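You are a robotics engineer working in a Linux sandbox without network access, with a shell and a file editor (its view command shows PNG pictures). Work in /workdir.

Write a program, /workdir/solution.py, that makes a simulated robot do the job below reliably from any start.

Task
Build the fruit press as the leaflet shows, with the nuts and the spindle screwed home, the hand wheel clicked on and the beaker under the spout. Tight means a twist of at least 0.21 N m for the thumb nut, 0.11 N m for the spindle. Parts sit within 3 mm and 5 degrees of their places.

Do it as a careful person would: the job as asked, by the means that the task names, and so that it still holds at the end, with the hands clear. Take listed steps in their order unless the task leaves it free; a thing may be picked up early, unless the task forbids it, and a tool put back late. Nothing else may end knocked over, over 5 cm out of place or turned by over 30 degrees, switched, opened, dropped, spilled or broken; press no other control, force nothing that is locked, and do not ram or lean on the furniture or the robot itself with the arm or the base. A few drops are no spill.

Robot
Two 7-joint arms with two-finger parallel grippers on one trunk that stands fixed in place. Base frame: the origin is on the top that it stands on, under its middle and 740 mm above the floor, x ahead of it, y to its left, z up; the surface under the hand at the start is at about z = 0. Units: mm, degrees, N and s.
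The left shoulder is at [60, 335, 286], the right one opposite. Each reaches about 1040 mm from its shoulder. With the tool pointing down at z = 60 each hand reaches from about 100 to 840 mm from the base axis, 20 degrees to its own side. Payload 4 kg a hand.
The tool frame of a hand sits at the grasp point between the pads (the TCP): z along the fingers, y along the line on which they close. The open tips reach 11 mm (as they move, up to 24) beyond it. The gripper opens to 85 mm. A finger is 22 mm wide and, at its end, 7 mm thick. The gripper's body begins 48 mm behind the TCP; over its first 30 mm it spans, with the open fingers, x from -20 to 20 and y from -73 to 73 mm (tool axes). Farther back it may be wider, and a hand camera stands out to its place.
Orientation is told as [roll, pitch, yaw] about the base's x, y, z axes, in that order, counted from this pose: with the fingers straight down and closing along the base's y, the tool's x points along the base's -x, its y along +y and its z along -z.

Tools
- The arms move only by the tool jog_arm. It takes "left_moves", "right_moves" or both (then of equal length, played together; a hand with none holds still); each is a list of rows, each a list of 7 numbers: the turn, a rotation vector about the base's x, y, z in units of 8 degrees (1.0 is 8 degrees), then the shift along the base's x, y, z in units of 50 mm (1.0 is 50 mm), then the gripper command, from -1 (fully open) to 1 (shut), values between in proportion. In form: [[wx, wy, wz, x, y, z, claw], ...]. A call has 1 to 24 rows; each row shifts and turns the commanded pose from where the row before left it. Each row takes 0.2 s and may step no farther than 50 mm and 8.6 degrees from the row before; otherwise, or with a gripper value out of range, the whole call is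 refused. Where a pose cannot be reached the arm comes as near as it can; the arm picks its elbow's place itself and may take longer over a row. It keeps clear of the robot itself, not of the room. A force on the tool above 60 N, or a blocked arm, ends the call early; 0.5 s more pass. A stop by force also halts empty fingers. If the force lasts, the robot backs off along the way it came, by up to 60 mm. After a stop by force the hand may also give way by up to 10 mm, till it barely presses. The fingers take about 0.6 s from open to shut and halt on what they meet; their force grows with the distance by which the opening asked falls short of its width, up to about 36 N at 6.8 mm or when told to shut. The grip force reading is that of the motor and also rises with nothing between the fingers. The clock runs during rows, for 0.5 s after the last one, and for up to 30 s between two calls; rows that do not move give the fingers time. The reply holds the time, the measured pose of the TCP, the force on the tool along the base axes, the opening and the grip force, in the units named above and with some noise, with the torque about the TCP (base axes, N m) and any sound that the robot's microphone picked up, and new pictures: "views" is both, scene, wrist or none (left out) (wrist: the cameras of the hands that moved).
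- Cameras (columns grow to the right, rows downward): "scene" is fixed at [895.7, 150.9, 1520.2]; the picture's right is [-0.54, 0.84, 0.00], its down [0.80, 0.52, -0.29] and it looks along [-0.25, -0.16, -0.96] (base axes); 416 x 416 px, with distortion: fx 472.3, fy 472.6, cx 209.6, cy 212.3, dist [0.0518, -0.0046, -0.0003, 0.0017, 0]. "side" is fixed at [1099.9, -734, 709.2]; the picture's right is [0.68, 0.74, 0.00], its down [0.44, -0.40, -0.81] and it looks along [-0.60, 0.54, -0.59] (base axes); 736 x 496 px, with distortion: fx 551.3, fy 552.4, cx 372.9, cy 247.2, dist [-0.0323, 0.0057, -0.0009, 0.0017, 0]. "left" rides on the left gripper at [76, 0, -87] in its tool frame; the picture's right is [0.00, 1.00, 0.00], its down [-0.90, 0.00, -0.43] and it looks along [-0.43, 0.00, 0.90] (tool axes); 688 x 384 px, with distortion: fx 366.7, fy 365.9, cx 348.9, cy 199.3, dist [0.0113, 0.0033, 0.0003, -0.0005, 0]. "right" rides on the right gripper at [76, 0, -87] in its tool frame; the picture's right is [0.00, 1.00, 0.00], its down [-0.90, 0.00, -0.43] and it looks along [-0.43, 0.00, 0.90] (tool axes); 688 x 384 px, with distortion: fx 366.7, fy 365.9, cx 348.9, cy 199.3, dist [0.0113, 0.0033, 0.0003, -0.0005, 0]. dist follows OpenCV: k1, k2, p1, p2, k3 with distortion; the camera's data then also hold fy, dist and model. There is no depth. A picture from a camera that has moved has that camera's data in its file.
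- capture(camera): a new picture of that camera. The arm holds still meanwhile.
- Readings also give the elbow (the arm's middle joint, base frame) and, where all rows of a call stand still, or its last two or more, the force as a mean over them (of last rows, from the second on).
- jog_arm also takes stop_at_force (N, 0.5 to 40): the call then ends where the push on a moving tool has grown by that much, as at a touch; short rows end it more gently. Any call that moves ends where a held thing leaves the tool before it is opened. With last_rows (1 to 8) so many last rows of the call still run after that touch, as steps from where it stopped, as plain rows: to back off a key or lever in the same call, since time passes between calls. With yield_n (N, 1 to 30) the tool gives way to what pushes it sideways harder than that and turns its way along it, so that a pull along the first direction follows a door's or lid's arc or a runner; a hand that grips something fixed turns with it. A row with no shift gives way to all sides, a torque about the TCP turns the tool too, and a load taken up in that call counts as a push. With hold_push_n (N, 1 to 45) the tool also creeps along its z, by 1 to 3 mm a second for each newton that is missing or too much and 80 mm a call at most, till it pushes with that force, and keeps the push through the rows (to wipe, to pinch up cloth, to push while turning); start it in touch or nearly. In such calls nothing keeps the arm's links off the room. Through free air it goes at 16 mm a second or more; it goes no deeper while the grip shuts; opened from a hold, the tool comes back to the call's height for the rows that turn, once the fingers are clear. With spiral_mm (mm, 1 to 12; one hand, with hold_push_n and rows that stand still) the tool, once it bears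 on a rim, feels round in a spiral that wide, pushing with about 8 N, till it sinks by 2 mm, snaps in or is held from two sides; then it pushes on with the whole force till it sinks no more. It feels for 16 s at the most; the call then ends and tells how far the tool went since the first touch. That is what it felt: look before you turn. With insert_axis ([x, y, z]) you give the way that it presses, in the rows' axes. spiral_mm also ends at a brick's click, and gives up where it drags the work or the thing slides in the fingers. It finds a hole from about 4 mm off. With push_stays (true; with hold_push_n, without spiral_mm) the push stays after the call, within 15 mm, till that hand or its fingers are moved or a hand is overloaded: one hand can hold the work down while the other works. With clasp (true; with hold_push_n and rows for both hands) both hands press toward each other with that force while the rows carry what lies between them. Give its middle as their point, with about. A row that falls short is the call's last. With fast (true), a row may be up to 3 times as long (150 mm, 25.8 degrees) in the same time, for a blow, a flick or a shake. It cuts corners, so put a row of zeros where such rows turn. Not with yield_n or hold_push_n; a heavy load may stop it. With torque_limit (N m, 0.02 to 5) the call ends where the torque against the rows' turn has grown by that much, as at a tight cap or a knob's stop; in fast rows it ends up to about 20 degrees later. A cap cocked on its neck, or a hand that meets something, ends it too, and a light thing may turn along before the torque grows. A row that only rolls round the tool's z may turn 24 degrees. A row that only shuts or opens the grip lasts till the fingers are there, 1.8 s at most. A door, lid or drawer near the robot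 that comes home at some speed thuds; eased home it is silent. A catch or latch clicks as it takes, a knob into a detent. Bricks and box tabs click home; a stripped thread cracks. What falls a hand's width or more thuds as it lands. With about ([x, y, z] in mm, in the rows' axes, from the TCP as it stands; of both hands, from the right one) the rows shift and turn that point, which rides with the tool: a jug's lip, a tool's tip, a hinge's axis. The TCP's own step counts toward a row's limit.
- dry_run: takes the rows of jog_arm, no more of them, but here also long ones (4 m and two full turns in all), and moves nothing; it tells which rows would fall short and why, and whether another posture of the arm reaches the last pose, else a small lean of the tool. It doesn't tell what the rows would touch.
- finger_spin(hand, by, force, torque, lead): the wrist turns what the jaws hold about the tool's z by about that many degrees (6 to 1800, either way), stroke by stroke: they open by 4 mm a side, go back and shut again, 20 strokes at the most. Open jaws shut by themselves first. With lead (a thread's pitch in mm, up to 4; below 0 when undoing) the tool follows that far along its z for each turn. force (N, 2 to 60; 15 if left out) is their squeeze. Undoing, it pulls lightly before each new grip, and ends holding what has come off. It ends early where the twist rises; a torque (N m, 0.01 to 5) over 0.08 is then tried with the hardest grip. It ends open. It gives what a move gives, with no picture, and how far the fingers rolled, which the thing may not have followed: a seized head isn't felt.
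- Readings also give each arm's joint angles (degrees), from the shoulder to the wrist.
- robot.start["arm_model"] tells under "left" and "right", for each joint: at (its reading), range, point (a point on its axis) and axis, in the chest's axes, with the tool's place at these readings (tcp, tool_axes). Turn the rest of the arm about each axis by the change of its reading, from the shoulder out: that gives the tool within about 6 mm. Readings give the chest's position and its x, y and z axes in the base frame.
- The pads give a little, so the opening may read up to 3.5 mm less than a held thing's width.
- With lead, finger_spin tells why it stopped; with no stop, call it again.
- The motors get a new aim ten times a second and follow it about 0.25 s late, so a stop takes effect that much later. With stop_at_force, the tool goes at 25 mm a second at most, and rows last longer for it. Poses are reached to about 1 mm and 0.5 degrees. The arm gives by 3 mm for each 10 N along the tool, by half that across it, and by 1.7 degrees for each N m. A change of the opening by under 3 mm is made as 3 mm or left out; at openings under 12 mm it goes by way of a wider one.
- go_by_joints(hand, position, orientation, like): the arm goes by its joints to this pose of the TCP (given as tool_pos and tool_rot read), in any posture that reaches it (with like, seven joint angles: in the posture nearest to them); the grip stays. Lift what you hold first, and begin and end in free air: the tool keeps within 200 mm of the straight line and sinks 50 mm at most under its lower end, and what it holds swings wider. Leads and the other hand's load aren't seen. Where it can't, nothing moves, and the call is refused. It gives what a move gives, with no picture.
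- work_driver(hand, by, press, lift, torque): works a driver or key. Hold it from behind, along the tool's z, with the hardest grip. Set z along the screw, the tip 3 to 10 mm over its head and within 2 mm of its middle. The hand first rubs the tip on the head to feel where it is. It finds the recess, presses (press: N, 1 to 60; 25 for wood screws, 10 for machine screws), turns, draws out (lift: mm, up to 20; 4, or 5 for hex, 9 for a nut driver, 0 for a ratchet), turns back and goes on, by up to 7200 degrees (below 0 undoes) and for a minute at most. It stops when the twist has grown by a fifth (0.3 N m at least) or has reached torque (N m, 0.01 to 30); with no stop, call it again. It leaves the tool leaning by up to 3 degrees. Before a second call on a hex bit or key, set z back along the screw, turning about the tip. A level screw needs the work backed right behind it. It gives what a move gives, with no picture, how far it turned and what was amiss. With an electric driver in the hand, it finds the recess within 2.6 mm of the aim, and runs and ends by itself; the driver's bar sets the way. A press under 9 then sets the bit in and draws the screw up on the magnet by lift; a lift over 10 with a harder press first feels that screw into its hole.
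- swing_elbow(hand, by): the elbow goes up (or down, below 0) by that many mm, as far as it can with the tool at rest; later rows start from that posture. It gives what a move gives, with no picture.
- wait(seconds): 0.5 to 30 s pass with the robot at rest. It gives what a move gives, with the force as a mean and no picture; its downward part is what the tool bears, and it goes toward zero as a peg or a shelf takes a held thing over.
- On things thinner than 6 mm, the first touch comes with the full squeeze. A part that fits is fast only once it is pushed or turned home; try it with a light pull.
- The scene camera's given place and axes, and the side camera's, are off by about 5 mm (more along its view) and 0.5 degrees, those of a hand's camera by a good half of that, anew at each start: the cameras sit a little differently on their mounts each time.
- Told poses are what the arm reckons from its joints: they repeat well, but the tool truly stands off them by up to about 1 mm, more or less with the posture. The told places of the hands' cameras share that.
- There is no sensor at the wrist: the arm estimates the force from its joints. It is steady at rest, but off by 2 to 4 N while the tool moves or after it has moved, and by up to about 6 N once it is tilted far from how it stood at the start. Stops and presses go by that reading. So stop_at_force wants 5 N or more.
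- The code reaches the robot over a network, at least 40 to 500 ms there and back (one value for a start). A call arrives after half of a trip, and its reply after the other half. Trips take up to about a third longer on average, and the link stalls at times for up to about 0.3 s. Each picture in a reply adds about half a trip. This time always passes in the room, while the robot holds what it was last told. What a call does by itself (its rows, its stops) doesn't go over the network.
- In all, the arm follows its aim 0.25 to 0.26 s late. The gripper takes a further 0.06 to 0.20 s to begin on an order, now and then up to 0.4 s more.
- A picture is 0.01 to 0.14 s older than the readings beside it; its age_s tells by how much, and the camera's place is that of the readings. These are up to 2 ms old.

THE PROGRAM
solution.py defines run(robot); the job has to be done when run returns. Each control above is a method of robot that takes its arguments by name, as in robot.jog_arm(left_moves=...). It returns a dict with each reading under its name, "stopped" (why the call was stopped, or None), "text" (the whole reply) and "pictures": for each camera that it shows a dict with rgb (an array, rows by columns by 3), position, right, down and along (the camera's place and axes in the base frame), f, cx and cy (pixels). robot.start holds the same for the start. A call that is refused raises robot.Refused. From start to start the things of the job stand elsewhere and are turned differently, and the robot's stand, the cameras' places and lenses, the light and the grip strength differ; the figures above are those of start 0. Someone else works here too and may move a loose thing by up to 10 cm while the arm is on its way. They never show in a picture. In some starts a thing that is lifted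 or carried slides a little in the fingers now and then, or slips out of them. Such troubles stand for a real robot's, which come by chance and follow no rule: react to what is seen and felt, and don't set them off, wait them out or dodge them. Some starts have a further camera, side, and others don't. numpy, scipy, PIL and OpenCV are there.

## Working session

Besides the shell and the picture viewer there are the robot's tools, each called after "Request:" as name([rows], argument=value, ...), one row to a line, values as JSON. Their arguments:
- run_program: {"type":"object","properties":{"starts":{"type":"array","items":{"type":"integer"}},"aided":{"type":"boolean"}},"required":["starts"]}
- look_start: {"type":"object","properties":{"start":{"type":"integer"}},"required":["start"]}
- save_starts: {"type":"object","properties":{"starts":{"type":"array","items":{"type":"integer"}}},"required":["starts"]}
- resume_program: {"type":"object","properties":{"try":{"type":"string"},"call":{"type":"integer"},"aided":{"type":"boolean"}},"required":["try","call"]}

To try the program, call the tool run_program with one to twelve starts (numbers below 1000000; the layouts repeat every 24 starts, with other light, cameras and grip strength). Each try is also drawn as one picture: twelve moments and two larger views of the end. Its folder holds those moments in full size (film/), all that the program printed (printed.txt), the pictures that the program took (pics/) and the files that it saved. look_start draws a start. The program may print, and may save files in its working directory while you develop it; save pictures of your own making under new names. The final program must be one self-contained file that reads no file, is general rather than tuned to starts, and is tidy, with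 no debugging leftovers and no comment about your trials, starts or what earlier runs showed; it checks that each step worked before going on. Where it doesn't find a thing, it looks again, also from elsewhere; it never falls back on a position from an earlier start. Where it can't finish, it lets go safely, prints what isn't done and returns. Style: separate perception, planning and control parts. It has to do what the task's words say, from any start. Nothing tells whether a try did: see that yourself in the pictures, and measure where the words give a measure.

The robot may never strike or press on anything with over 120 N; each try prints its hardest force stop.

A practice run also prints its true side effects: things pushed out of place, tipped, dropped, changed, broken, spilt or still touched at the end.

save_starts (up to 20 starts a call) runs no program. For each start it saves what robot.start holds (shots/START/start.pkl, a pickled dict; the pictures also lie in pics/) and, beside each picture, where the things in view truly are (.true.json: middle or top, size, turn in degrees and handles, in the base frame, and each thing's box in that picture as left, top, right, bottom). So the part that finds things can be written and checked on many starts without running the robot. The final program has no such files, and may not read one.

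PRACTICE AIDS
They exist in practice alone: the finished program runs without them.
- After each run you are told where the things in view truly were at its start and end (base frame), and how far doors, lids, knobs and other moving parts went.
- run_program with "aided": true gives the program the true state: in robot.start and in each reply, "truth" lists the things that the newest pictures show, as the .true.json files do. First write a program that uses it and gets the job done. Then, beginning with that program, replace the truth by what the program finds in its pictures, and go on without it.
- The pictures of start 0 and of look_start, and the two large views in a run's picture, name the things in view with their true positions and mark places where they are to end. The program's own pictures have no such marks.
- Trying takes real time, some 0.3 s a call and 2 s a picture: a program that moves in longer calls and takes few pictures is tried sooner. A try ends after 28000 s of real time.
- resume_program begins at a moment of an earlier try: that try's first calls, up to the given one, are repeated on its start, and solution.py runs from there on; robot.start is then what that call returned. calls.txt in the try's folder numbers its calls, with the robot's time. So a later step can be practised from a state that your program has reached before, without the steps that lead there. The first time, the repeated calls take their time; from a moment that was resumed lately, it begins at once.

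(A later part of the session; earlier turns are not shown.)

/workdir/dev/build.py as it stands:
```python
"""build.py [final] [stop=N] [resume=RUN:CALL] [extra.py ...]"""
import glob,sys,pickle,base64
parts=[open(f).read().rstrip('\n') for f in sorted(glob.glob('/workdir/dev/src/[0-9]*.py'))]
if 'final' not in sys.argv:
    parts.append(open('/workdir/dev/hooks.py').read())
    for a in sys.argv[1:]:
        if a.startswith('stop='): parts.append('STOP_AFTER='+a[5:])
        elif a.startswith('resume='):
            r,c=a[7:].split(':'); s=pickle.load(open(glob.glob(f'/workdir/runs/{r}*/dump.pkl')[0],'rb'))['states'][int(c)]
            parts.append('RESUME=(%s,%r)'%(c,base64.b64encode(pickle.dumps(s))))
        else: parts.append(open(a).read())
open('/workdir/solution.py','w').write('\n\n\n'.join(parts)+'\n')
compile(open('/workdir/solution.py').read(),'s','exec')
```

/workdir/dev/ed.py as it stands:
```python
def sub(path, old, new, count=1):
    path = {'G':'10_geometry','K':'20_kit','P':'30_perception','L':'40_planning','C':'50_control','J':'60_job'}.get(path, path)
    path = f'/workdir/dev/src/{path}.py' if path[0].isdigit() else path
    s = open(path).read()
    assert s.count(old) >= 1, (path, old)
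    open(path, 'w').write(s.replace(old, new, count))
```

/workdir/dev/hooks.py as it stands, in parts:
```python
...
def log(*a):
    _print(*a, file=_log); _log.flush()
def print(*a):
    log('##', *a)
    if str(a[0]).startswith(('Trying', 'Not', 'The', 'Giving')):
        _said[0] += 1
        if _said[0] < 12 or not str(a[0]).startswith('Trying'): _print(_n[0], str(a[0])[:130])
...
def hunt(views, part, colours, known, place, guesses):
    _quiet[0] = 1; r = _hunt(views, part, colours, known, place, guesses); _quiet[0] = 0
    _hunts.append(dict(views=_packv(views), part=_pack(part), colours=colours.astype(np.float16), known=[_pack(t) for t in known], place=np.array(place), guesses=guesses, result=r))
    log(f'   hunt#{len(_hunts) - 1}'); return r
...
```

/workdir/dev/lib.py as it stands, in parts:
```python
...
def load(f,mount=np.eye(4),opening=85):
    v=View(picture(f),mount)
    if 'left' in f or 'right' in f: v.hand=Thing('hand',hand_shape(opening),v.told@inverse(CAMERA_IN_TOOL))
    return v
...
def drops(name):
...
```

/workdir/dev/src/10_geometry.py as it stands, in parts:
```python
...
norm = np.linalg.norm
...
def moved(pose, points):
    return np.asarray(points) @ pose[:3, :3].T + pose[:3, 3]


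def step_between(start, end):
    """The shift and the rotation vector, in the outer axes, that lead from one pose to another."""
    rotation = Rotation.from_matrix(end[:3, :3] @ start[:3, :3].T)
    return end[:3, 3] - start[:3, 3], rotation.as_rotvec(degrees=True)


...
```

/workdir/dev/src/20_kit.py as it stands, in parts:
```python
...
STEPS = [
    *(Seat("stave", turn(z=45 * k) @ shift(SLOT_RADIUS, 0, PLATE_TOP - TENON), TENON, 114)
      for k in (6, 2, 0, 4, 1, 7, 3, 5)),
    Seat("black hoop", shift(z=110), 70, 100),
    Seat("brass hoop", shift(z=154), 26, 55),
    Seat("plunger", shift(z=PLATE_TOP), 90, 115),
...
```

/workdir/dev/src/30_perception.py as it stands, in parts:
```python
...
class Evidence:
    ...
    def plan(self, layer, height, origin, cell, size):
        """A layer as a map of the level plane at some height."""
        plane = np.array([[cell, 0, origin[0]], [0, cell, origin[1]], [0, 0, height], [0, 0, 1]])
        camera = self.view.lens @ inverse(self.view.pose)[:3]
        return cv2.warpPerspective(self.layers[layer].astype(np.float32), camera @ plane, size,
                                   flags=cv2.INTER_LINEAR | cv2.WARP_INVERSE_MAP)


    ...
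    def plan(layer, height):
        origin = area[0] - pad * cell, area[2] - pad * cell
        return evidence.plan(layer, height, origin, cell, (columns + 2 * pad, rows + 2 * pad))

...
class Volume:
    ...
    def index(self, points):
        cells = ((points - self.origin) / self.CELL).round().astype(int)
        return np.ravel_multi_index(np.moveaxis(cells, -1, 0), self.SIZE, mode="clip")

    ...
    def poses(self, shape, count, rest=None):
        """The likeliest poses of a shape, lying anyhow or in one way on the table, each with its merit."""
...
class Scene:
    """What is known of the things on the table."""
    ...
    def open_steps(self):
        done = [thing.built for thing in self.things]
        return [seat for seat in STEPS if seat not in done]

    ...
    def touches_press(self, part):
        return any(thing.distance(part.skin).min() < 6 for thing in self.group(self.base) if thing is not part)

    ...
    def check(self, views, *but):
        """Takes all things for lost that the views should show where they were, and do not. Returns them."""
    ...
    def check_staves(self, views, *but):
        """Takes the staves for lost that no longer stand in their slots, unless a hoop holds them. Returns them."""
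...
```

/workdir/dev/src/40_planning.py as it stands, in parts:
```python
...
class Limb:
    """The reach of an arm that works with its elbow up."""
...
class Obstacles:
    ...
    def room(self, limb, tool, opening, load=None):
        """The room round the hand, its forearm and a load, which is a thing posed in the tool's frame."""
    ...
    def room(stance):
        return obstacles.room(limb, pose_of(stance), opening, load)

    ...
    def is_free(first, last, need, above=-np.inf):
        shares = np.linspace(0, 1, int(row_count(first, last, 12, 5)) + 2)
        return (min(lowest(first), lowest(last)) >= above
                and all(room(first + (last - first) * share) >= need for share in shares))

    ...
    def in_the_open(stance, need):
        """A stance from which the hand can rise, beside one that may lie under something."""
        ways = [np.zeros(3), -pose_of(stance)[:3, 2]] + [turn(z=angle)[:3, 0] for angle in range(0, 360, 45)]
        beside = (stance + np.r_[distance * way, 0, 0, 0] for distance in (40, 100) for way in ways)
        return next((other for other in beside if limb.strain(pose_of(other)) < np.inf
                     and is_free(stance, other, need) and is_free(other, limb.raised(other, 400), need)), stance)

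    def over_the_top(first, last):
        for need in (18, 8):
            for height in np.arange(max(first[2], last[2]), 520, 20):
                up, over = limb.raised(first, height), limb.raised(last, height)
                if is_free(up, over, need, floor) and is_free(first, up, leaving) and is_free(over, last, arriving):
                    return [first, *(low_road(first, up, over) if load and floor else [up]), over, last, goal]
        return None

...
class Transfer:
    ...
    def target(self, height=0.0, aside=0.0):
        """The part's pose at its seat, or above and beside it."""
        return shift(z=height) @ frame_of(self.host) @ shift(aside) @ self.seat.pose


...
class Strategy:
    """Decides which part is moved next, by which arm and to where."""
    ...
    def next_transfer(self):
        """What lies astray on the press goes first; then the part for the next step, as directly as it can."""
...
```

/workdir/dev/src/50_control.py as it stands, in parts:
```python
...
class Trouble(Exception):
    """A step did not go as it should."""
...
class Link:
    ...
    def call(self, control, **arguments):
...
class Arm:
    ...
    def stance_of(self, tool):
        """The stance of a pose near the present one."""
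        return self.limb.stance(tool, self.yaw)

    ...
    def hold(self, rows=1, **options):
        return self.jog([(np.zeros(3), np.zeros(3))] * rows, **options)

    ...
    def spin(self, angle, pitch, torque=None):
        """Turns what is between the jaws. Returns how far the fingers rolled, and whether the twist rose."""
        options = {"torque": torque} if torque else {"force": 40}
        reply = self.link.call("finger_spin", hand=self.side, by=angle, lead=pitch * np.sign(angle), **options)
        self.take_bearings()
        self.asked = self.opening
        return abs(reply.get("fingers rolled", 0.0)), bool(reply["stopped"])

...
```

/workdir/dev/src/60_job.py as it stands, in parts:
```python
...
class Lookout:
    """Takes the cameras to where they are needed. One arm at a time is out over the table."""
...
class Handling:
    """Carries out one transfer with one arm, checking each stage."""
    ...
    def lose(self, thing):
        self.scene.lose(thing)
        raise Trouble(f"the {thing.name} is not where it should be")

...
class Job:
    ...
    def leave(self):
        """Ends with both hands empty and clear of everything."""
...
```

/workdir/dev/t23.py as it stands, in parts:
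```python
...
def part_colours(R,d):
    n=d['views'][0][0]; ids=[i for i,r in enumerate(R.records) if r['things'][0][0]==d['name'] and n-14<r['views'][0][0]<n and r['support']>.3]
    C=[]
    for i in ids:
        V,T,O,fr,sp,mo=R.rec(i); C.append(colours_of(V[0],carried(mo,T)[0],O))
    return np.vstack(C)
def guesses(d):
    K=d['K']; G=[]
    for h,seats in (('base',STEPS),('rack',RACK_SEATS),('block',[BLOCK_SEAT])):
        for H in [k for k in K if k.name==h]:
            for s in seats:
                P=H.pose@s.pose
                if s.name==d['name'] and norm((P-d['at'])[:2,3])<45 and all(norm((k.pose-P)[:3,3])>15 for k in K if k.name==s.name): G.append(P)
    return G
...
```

```bash
cd /workdir/dev; export OMP_NUM_THREADS=1; python3 - <<'EOF'
from ed import sub
sub('L', '''    def over_the_top(first, last):
''', '''    def over_the_top(first, last, leaving, arriving):
''')
sub('L', '''    leaving, arriving = min(room(start) - 2, 8), np.clip(room(goal) - 2, 0, 8)
    if not load and is_free(start, goal, 18, floor):
        return [goal]
    return over_the_top(start, goal) or over_the_top(in_the_open(start, leaving), in_the_open(goal, arriving))
''', '''    if not load and is_free(start, goal, 18, floor):
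        return [goal]
    for spare in (8, 2):
        needs = min(room(start) - 2, spare), np.clip(room(goal) - 2, 0, spare)
        route = over_the_top(start, goal, *needs) or over_the_top(*map(in_the_open, (start, goal), needs), *needs)
        if route:
            return route
    return None
''')
EOF
cat > ex8.py <<'EOF'
# ---- development only: drops parts on purpose
_drop = dict(k=None, steps=None, rng=None, jam=None)
_follow = Arm.follow
def _follow_and_drop(self, poses, **o):
    if self.load and _drop['k'] is not None:
        k = _drop['k']
        if k < len(poses):
            _drop['k'] = None
            if k > 5: _follow(self, poses[:k - 4], **o); poses = poses[k - 4:]; k = 4
            chain = [self.aim] + poses[:k + 3]; rows = []; width = self.opening
            for i, (a, b) in enumerate(zip(chain, chain[1:])):
                off, r = step_between(a, b); off = off * min(1, 49.8 / max(norm(off), 1e-9)); r = r * min(1, 8.55 / max(norm(r), 1e-9))
                rows.append([*(r / 8), *(off / 50), 1 if i < k else 1 - 2 * min(width + 9, 85) / 85])
            rows += [[0] * 6 + [rows[-1][6]]] * 2
            self.link.call('jog_arm', **{self.side + '_moves': np.round(rows, 5).tolist()})
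            for pose in chain: self.yaw = self.stance_of(pose)[5]
            self.aim = self.tool; self.asked = 0; self.hold()
            log('DROP', self.load.name, (self.tool @ self.load.pose)[:3, 3])
            return 'a drop was injected'
        _drop['k'] -= len(poses)
    return _follow(self, poses, **o)
Arm.follow = _follow_and_drop
_fetch = Handling.fetch
def _fetch_and_arm(self):
    if _drop['rng'] is None:
        rng = _drop['rng'] = np.random.default_rng(int(self.scene.base.pose[0, 3] * 100))
        _drop['steps'] = set(rng.permutation(8)[:DROPS[0]].tolist()) | set((8 + rng.permutation(9)[:DROPS[1]]).tolist()); _drop['jam'] = rng.choice([12, 13, 14, 0, 0, 0])
        log('DROPS', sorted(_drop['steps']), 'jam', _drop['jam'])
    step = STEPS.index(self.scene.open_steps()[0]); _drop['k'] = None
    if self.plan.host is self.scene.base and step in _drop['steps']:
        _drop['steps'].discard(step); _drop['k'] = int(_drop['rng'].integers(3, 48))
    _fetch(self)
Handling.fetch = _fetch_and_arm
_screw = Handling.screw
def _screw_and_jam(self):
    _drop['k'] = None
    if STEPS.index(self.scene.open_steps()[0]) == _drop['jam']:
        _drop['jam'] = None; self.arm.load, self.part.pose = None, self.plan.target(self.seat.thread)
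        self.arm.spin(480, self.seat.pitch, 0.3); raise Trouble('a jam was injected')
    _screw(self)
Handling.screw = _screw_and_jam
_build = Job.build
def _build_on(self):
    self.ACTIONS = 14
    for _ in range(4):
        try: return _build(self)
        except Failure as e:
            print('Giving up on a step:', e); self.leave(); S = self.scene; step = S.open_steps()[0]; Lookout.begin = lambda self: None
            if step.name in ('beam', 'spindle'): return
            part = min((t for t in S.things if t.name == step.name and not t.built), key=lambda t: (not t.lost, not t.fallen))
            if not part.lost: S.fixtures.append(replace(part))
            part.pose, part.host, part.built, part.lost = S.base.pose @ step.pose, S.base, step, False
Job.build = _build_on
DROPS = 2, 4
EOF
python3 mc.py beaker 1 5 | cut -c1-200; timeout 500 python3 mc.py beam,black_hoop 2 0 | cut -c1-200; python3 build.py ex8.py
```

```text
   beaker 5 st 16 tilt 180 at [ 96. -82.] gap 2 [beakerL>None w44 c13.5] hunt4 [beakerL>None w44 c3.5] beL21 cpu 43
   beam 0 st 20 tilt 0 at [ 60. 331.] gap 1 [beamL>None w32 c2.0] beL0 cpu 8
   beam 1 st 11 tilt 0 at [238. 311.] gap 22 beL8 cpu 1
   black hoop 0 st 20 tilt 0 at [ 61. 205.] gap 1 blL6 cpu 1
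   black hoop 1 st 11 tilt 0 at [-146.  116.] gap 15 blL6 cpu 1
```

```bash
cd /workdir/dev; export OMP_NUM_THREADS=1; cat > t31.py <<'EOF'
"""Scene.hunt, check and Strategy on the sampled drops"""
from lib import *
from t23 import part_colours
import lib
def scene_of(d):
    S=Scene(); K=list(d['K']); used=[]
    for t in S.things:
        if not t.host:
            m=next((k for k in K if k.name==t.name),None)
            if m: K.remove(m); t.pose=m.pose; t.lost=False; S.ground+=list(moved(t.pose,t.shape.corners)[:,:2])
    for t in S.things:
        if t.host:
            m=next((k for k in K if k.name==t.name),None)
            if m:
                K.remove(m); t.pose=m.pose
                for seat in STEPS:
                    if seat.name==t.name and norm((S.base.pose@seat.pose-t.pose)[:3,3])<4: t.host,t.built=S.base,seat
            else: S.lose(t)
    return S
for s in sys.argv[1:]:
    R,D=drops('014_start'+s)
    for i,d in enumerate(D[:2]):
        if len(d['V'])<4: continue
        S=scene_of(d); part=next(t for t in S.things if t.lost and t.name==d['name']); part.pose=d['at']; S.colours[part.name]=[part_colours(R,d)]
        t0=time.time(); V=d['V'][1:]; S.hunt(V,part,d['at'][:3,3]); t1=time.time()
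        gone=S.check(V,part); t2=time.time(); g2=S.check_staves(V,part); t3=time.time()
        limbs=[Limb([60,335*k,286]) for k in (1,-1)]; plan=Strategy(S,limbs).next_transfer()
        print(s,i,part.name,'lost' if part.lost else 'found','built' if part.built else '','press' if not part.lost and S.touches_press(part) else '',[t.name for t in gone+g2],plan and (plan.part is part,plan.host and plan.host.name,round(plan.cost,1)),np.diff([t0,t1,t2,t3,time.time()]).round())
EOF
sed -i 's/^def guesses/def _guesses/' t23.py; (timeout 550 python3 t31.py 24 28 33 34 > /tmp/f1.txt 2>&1 & timeout 550 python3 t31.py 35 36 37 38 > /tmp/f2.txt 2>&1; wait); cat /tmp/f1.txt /tmp/f2.txt
```

```text
hunt stave 142 [ 421. -125.  134.] 15
24 0 stave found  press [] (True, 'rack', np.float64(4.1)) [18.  2.  1.  3.]
hunt stave 142 [ 420. -126.  134.] 14
24 1 stave found  press [] (True, 'rack', np.float64(2.3)) [17.  2.  1.  4.]
hunt stave 120 [588. 265. 131.] 8
28 0 stave found  press [] (True, 'rack', np.float64(3.0)) [12.  1.  1.  7.]
hunt stave 110 [588. 265. 132.] 8
28 1 stave found  press [] (True, 'rack', np.float64(3.1)) [11.  1.  1.  8.]
hunt stave 161 [584. -48.   8.] 92
33 0 stave found   [] (False, 'base', np.float64(3.8)) [17.  2.  2.  0.]
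hunt stave 191 [602. 391.  13.] 90
33 1 stave found  press [] (False, None, np.float64(1.1)) [19.  2.  1.  4.]
hunt stave 117 [624. 162.   7.] 90
34 0 stave found  press [] (True, None, np.float64(13.9)) [17.  2.  2. 57.]
hunt stave 163 [699. 200.   5.] 94
34 1 stave found   ['beaker'] (False, 'base', np.float64(3.3)) [19.  1.  1.  0.]
hunt stave 137 [564.  85.  17.] 89
35 0 stave found  press [] (True, None, np.float64(15.3)) [15.  1.  1. 55.]
hunt stave 151 [516. 294. 127.] 0
35 1 stave found built press [] (False, 'base', np.float64(4.2)) [14.  2.  1.  0.]
hunt stave 136 [ 688. -147.   62.] 27
36 0 stave found   [] (False, 'base', np.float64(3.0)) [14.  1.  1.  0.]
hunt stave 198 [516. 239.  98.] 90
36 1 stave found  press [] (True, None, np.float64(15.4)) [19.  1.  1. 46.]
hunt stave 121 [ 678. -129.   56.] 0
37 0 stave found   [] (True, 'base', np.float64(3.0)) [18.  1.  1.  0.]
hunt stave 172 [597. -30.  16.] 102
37 1 stave found   [] (False, 'base', np.float64(1.3)) [17.  1.  1.  0.]
hunt stave 106 [722. -95.  55.] 0
38 0 stave found   [] (True, 'base', np.float64(4.0)) [13.  1.  1.  0.]
hunt stave 132 [517. 251. 126.] 0
38 1 stave found built press [] (False, 'base', np.float64(3.3)) [12.  1.  1.  0.]
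```

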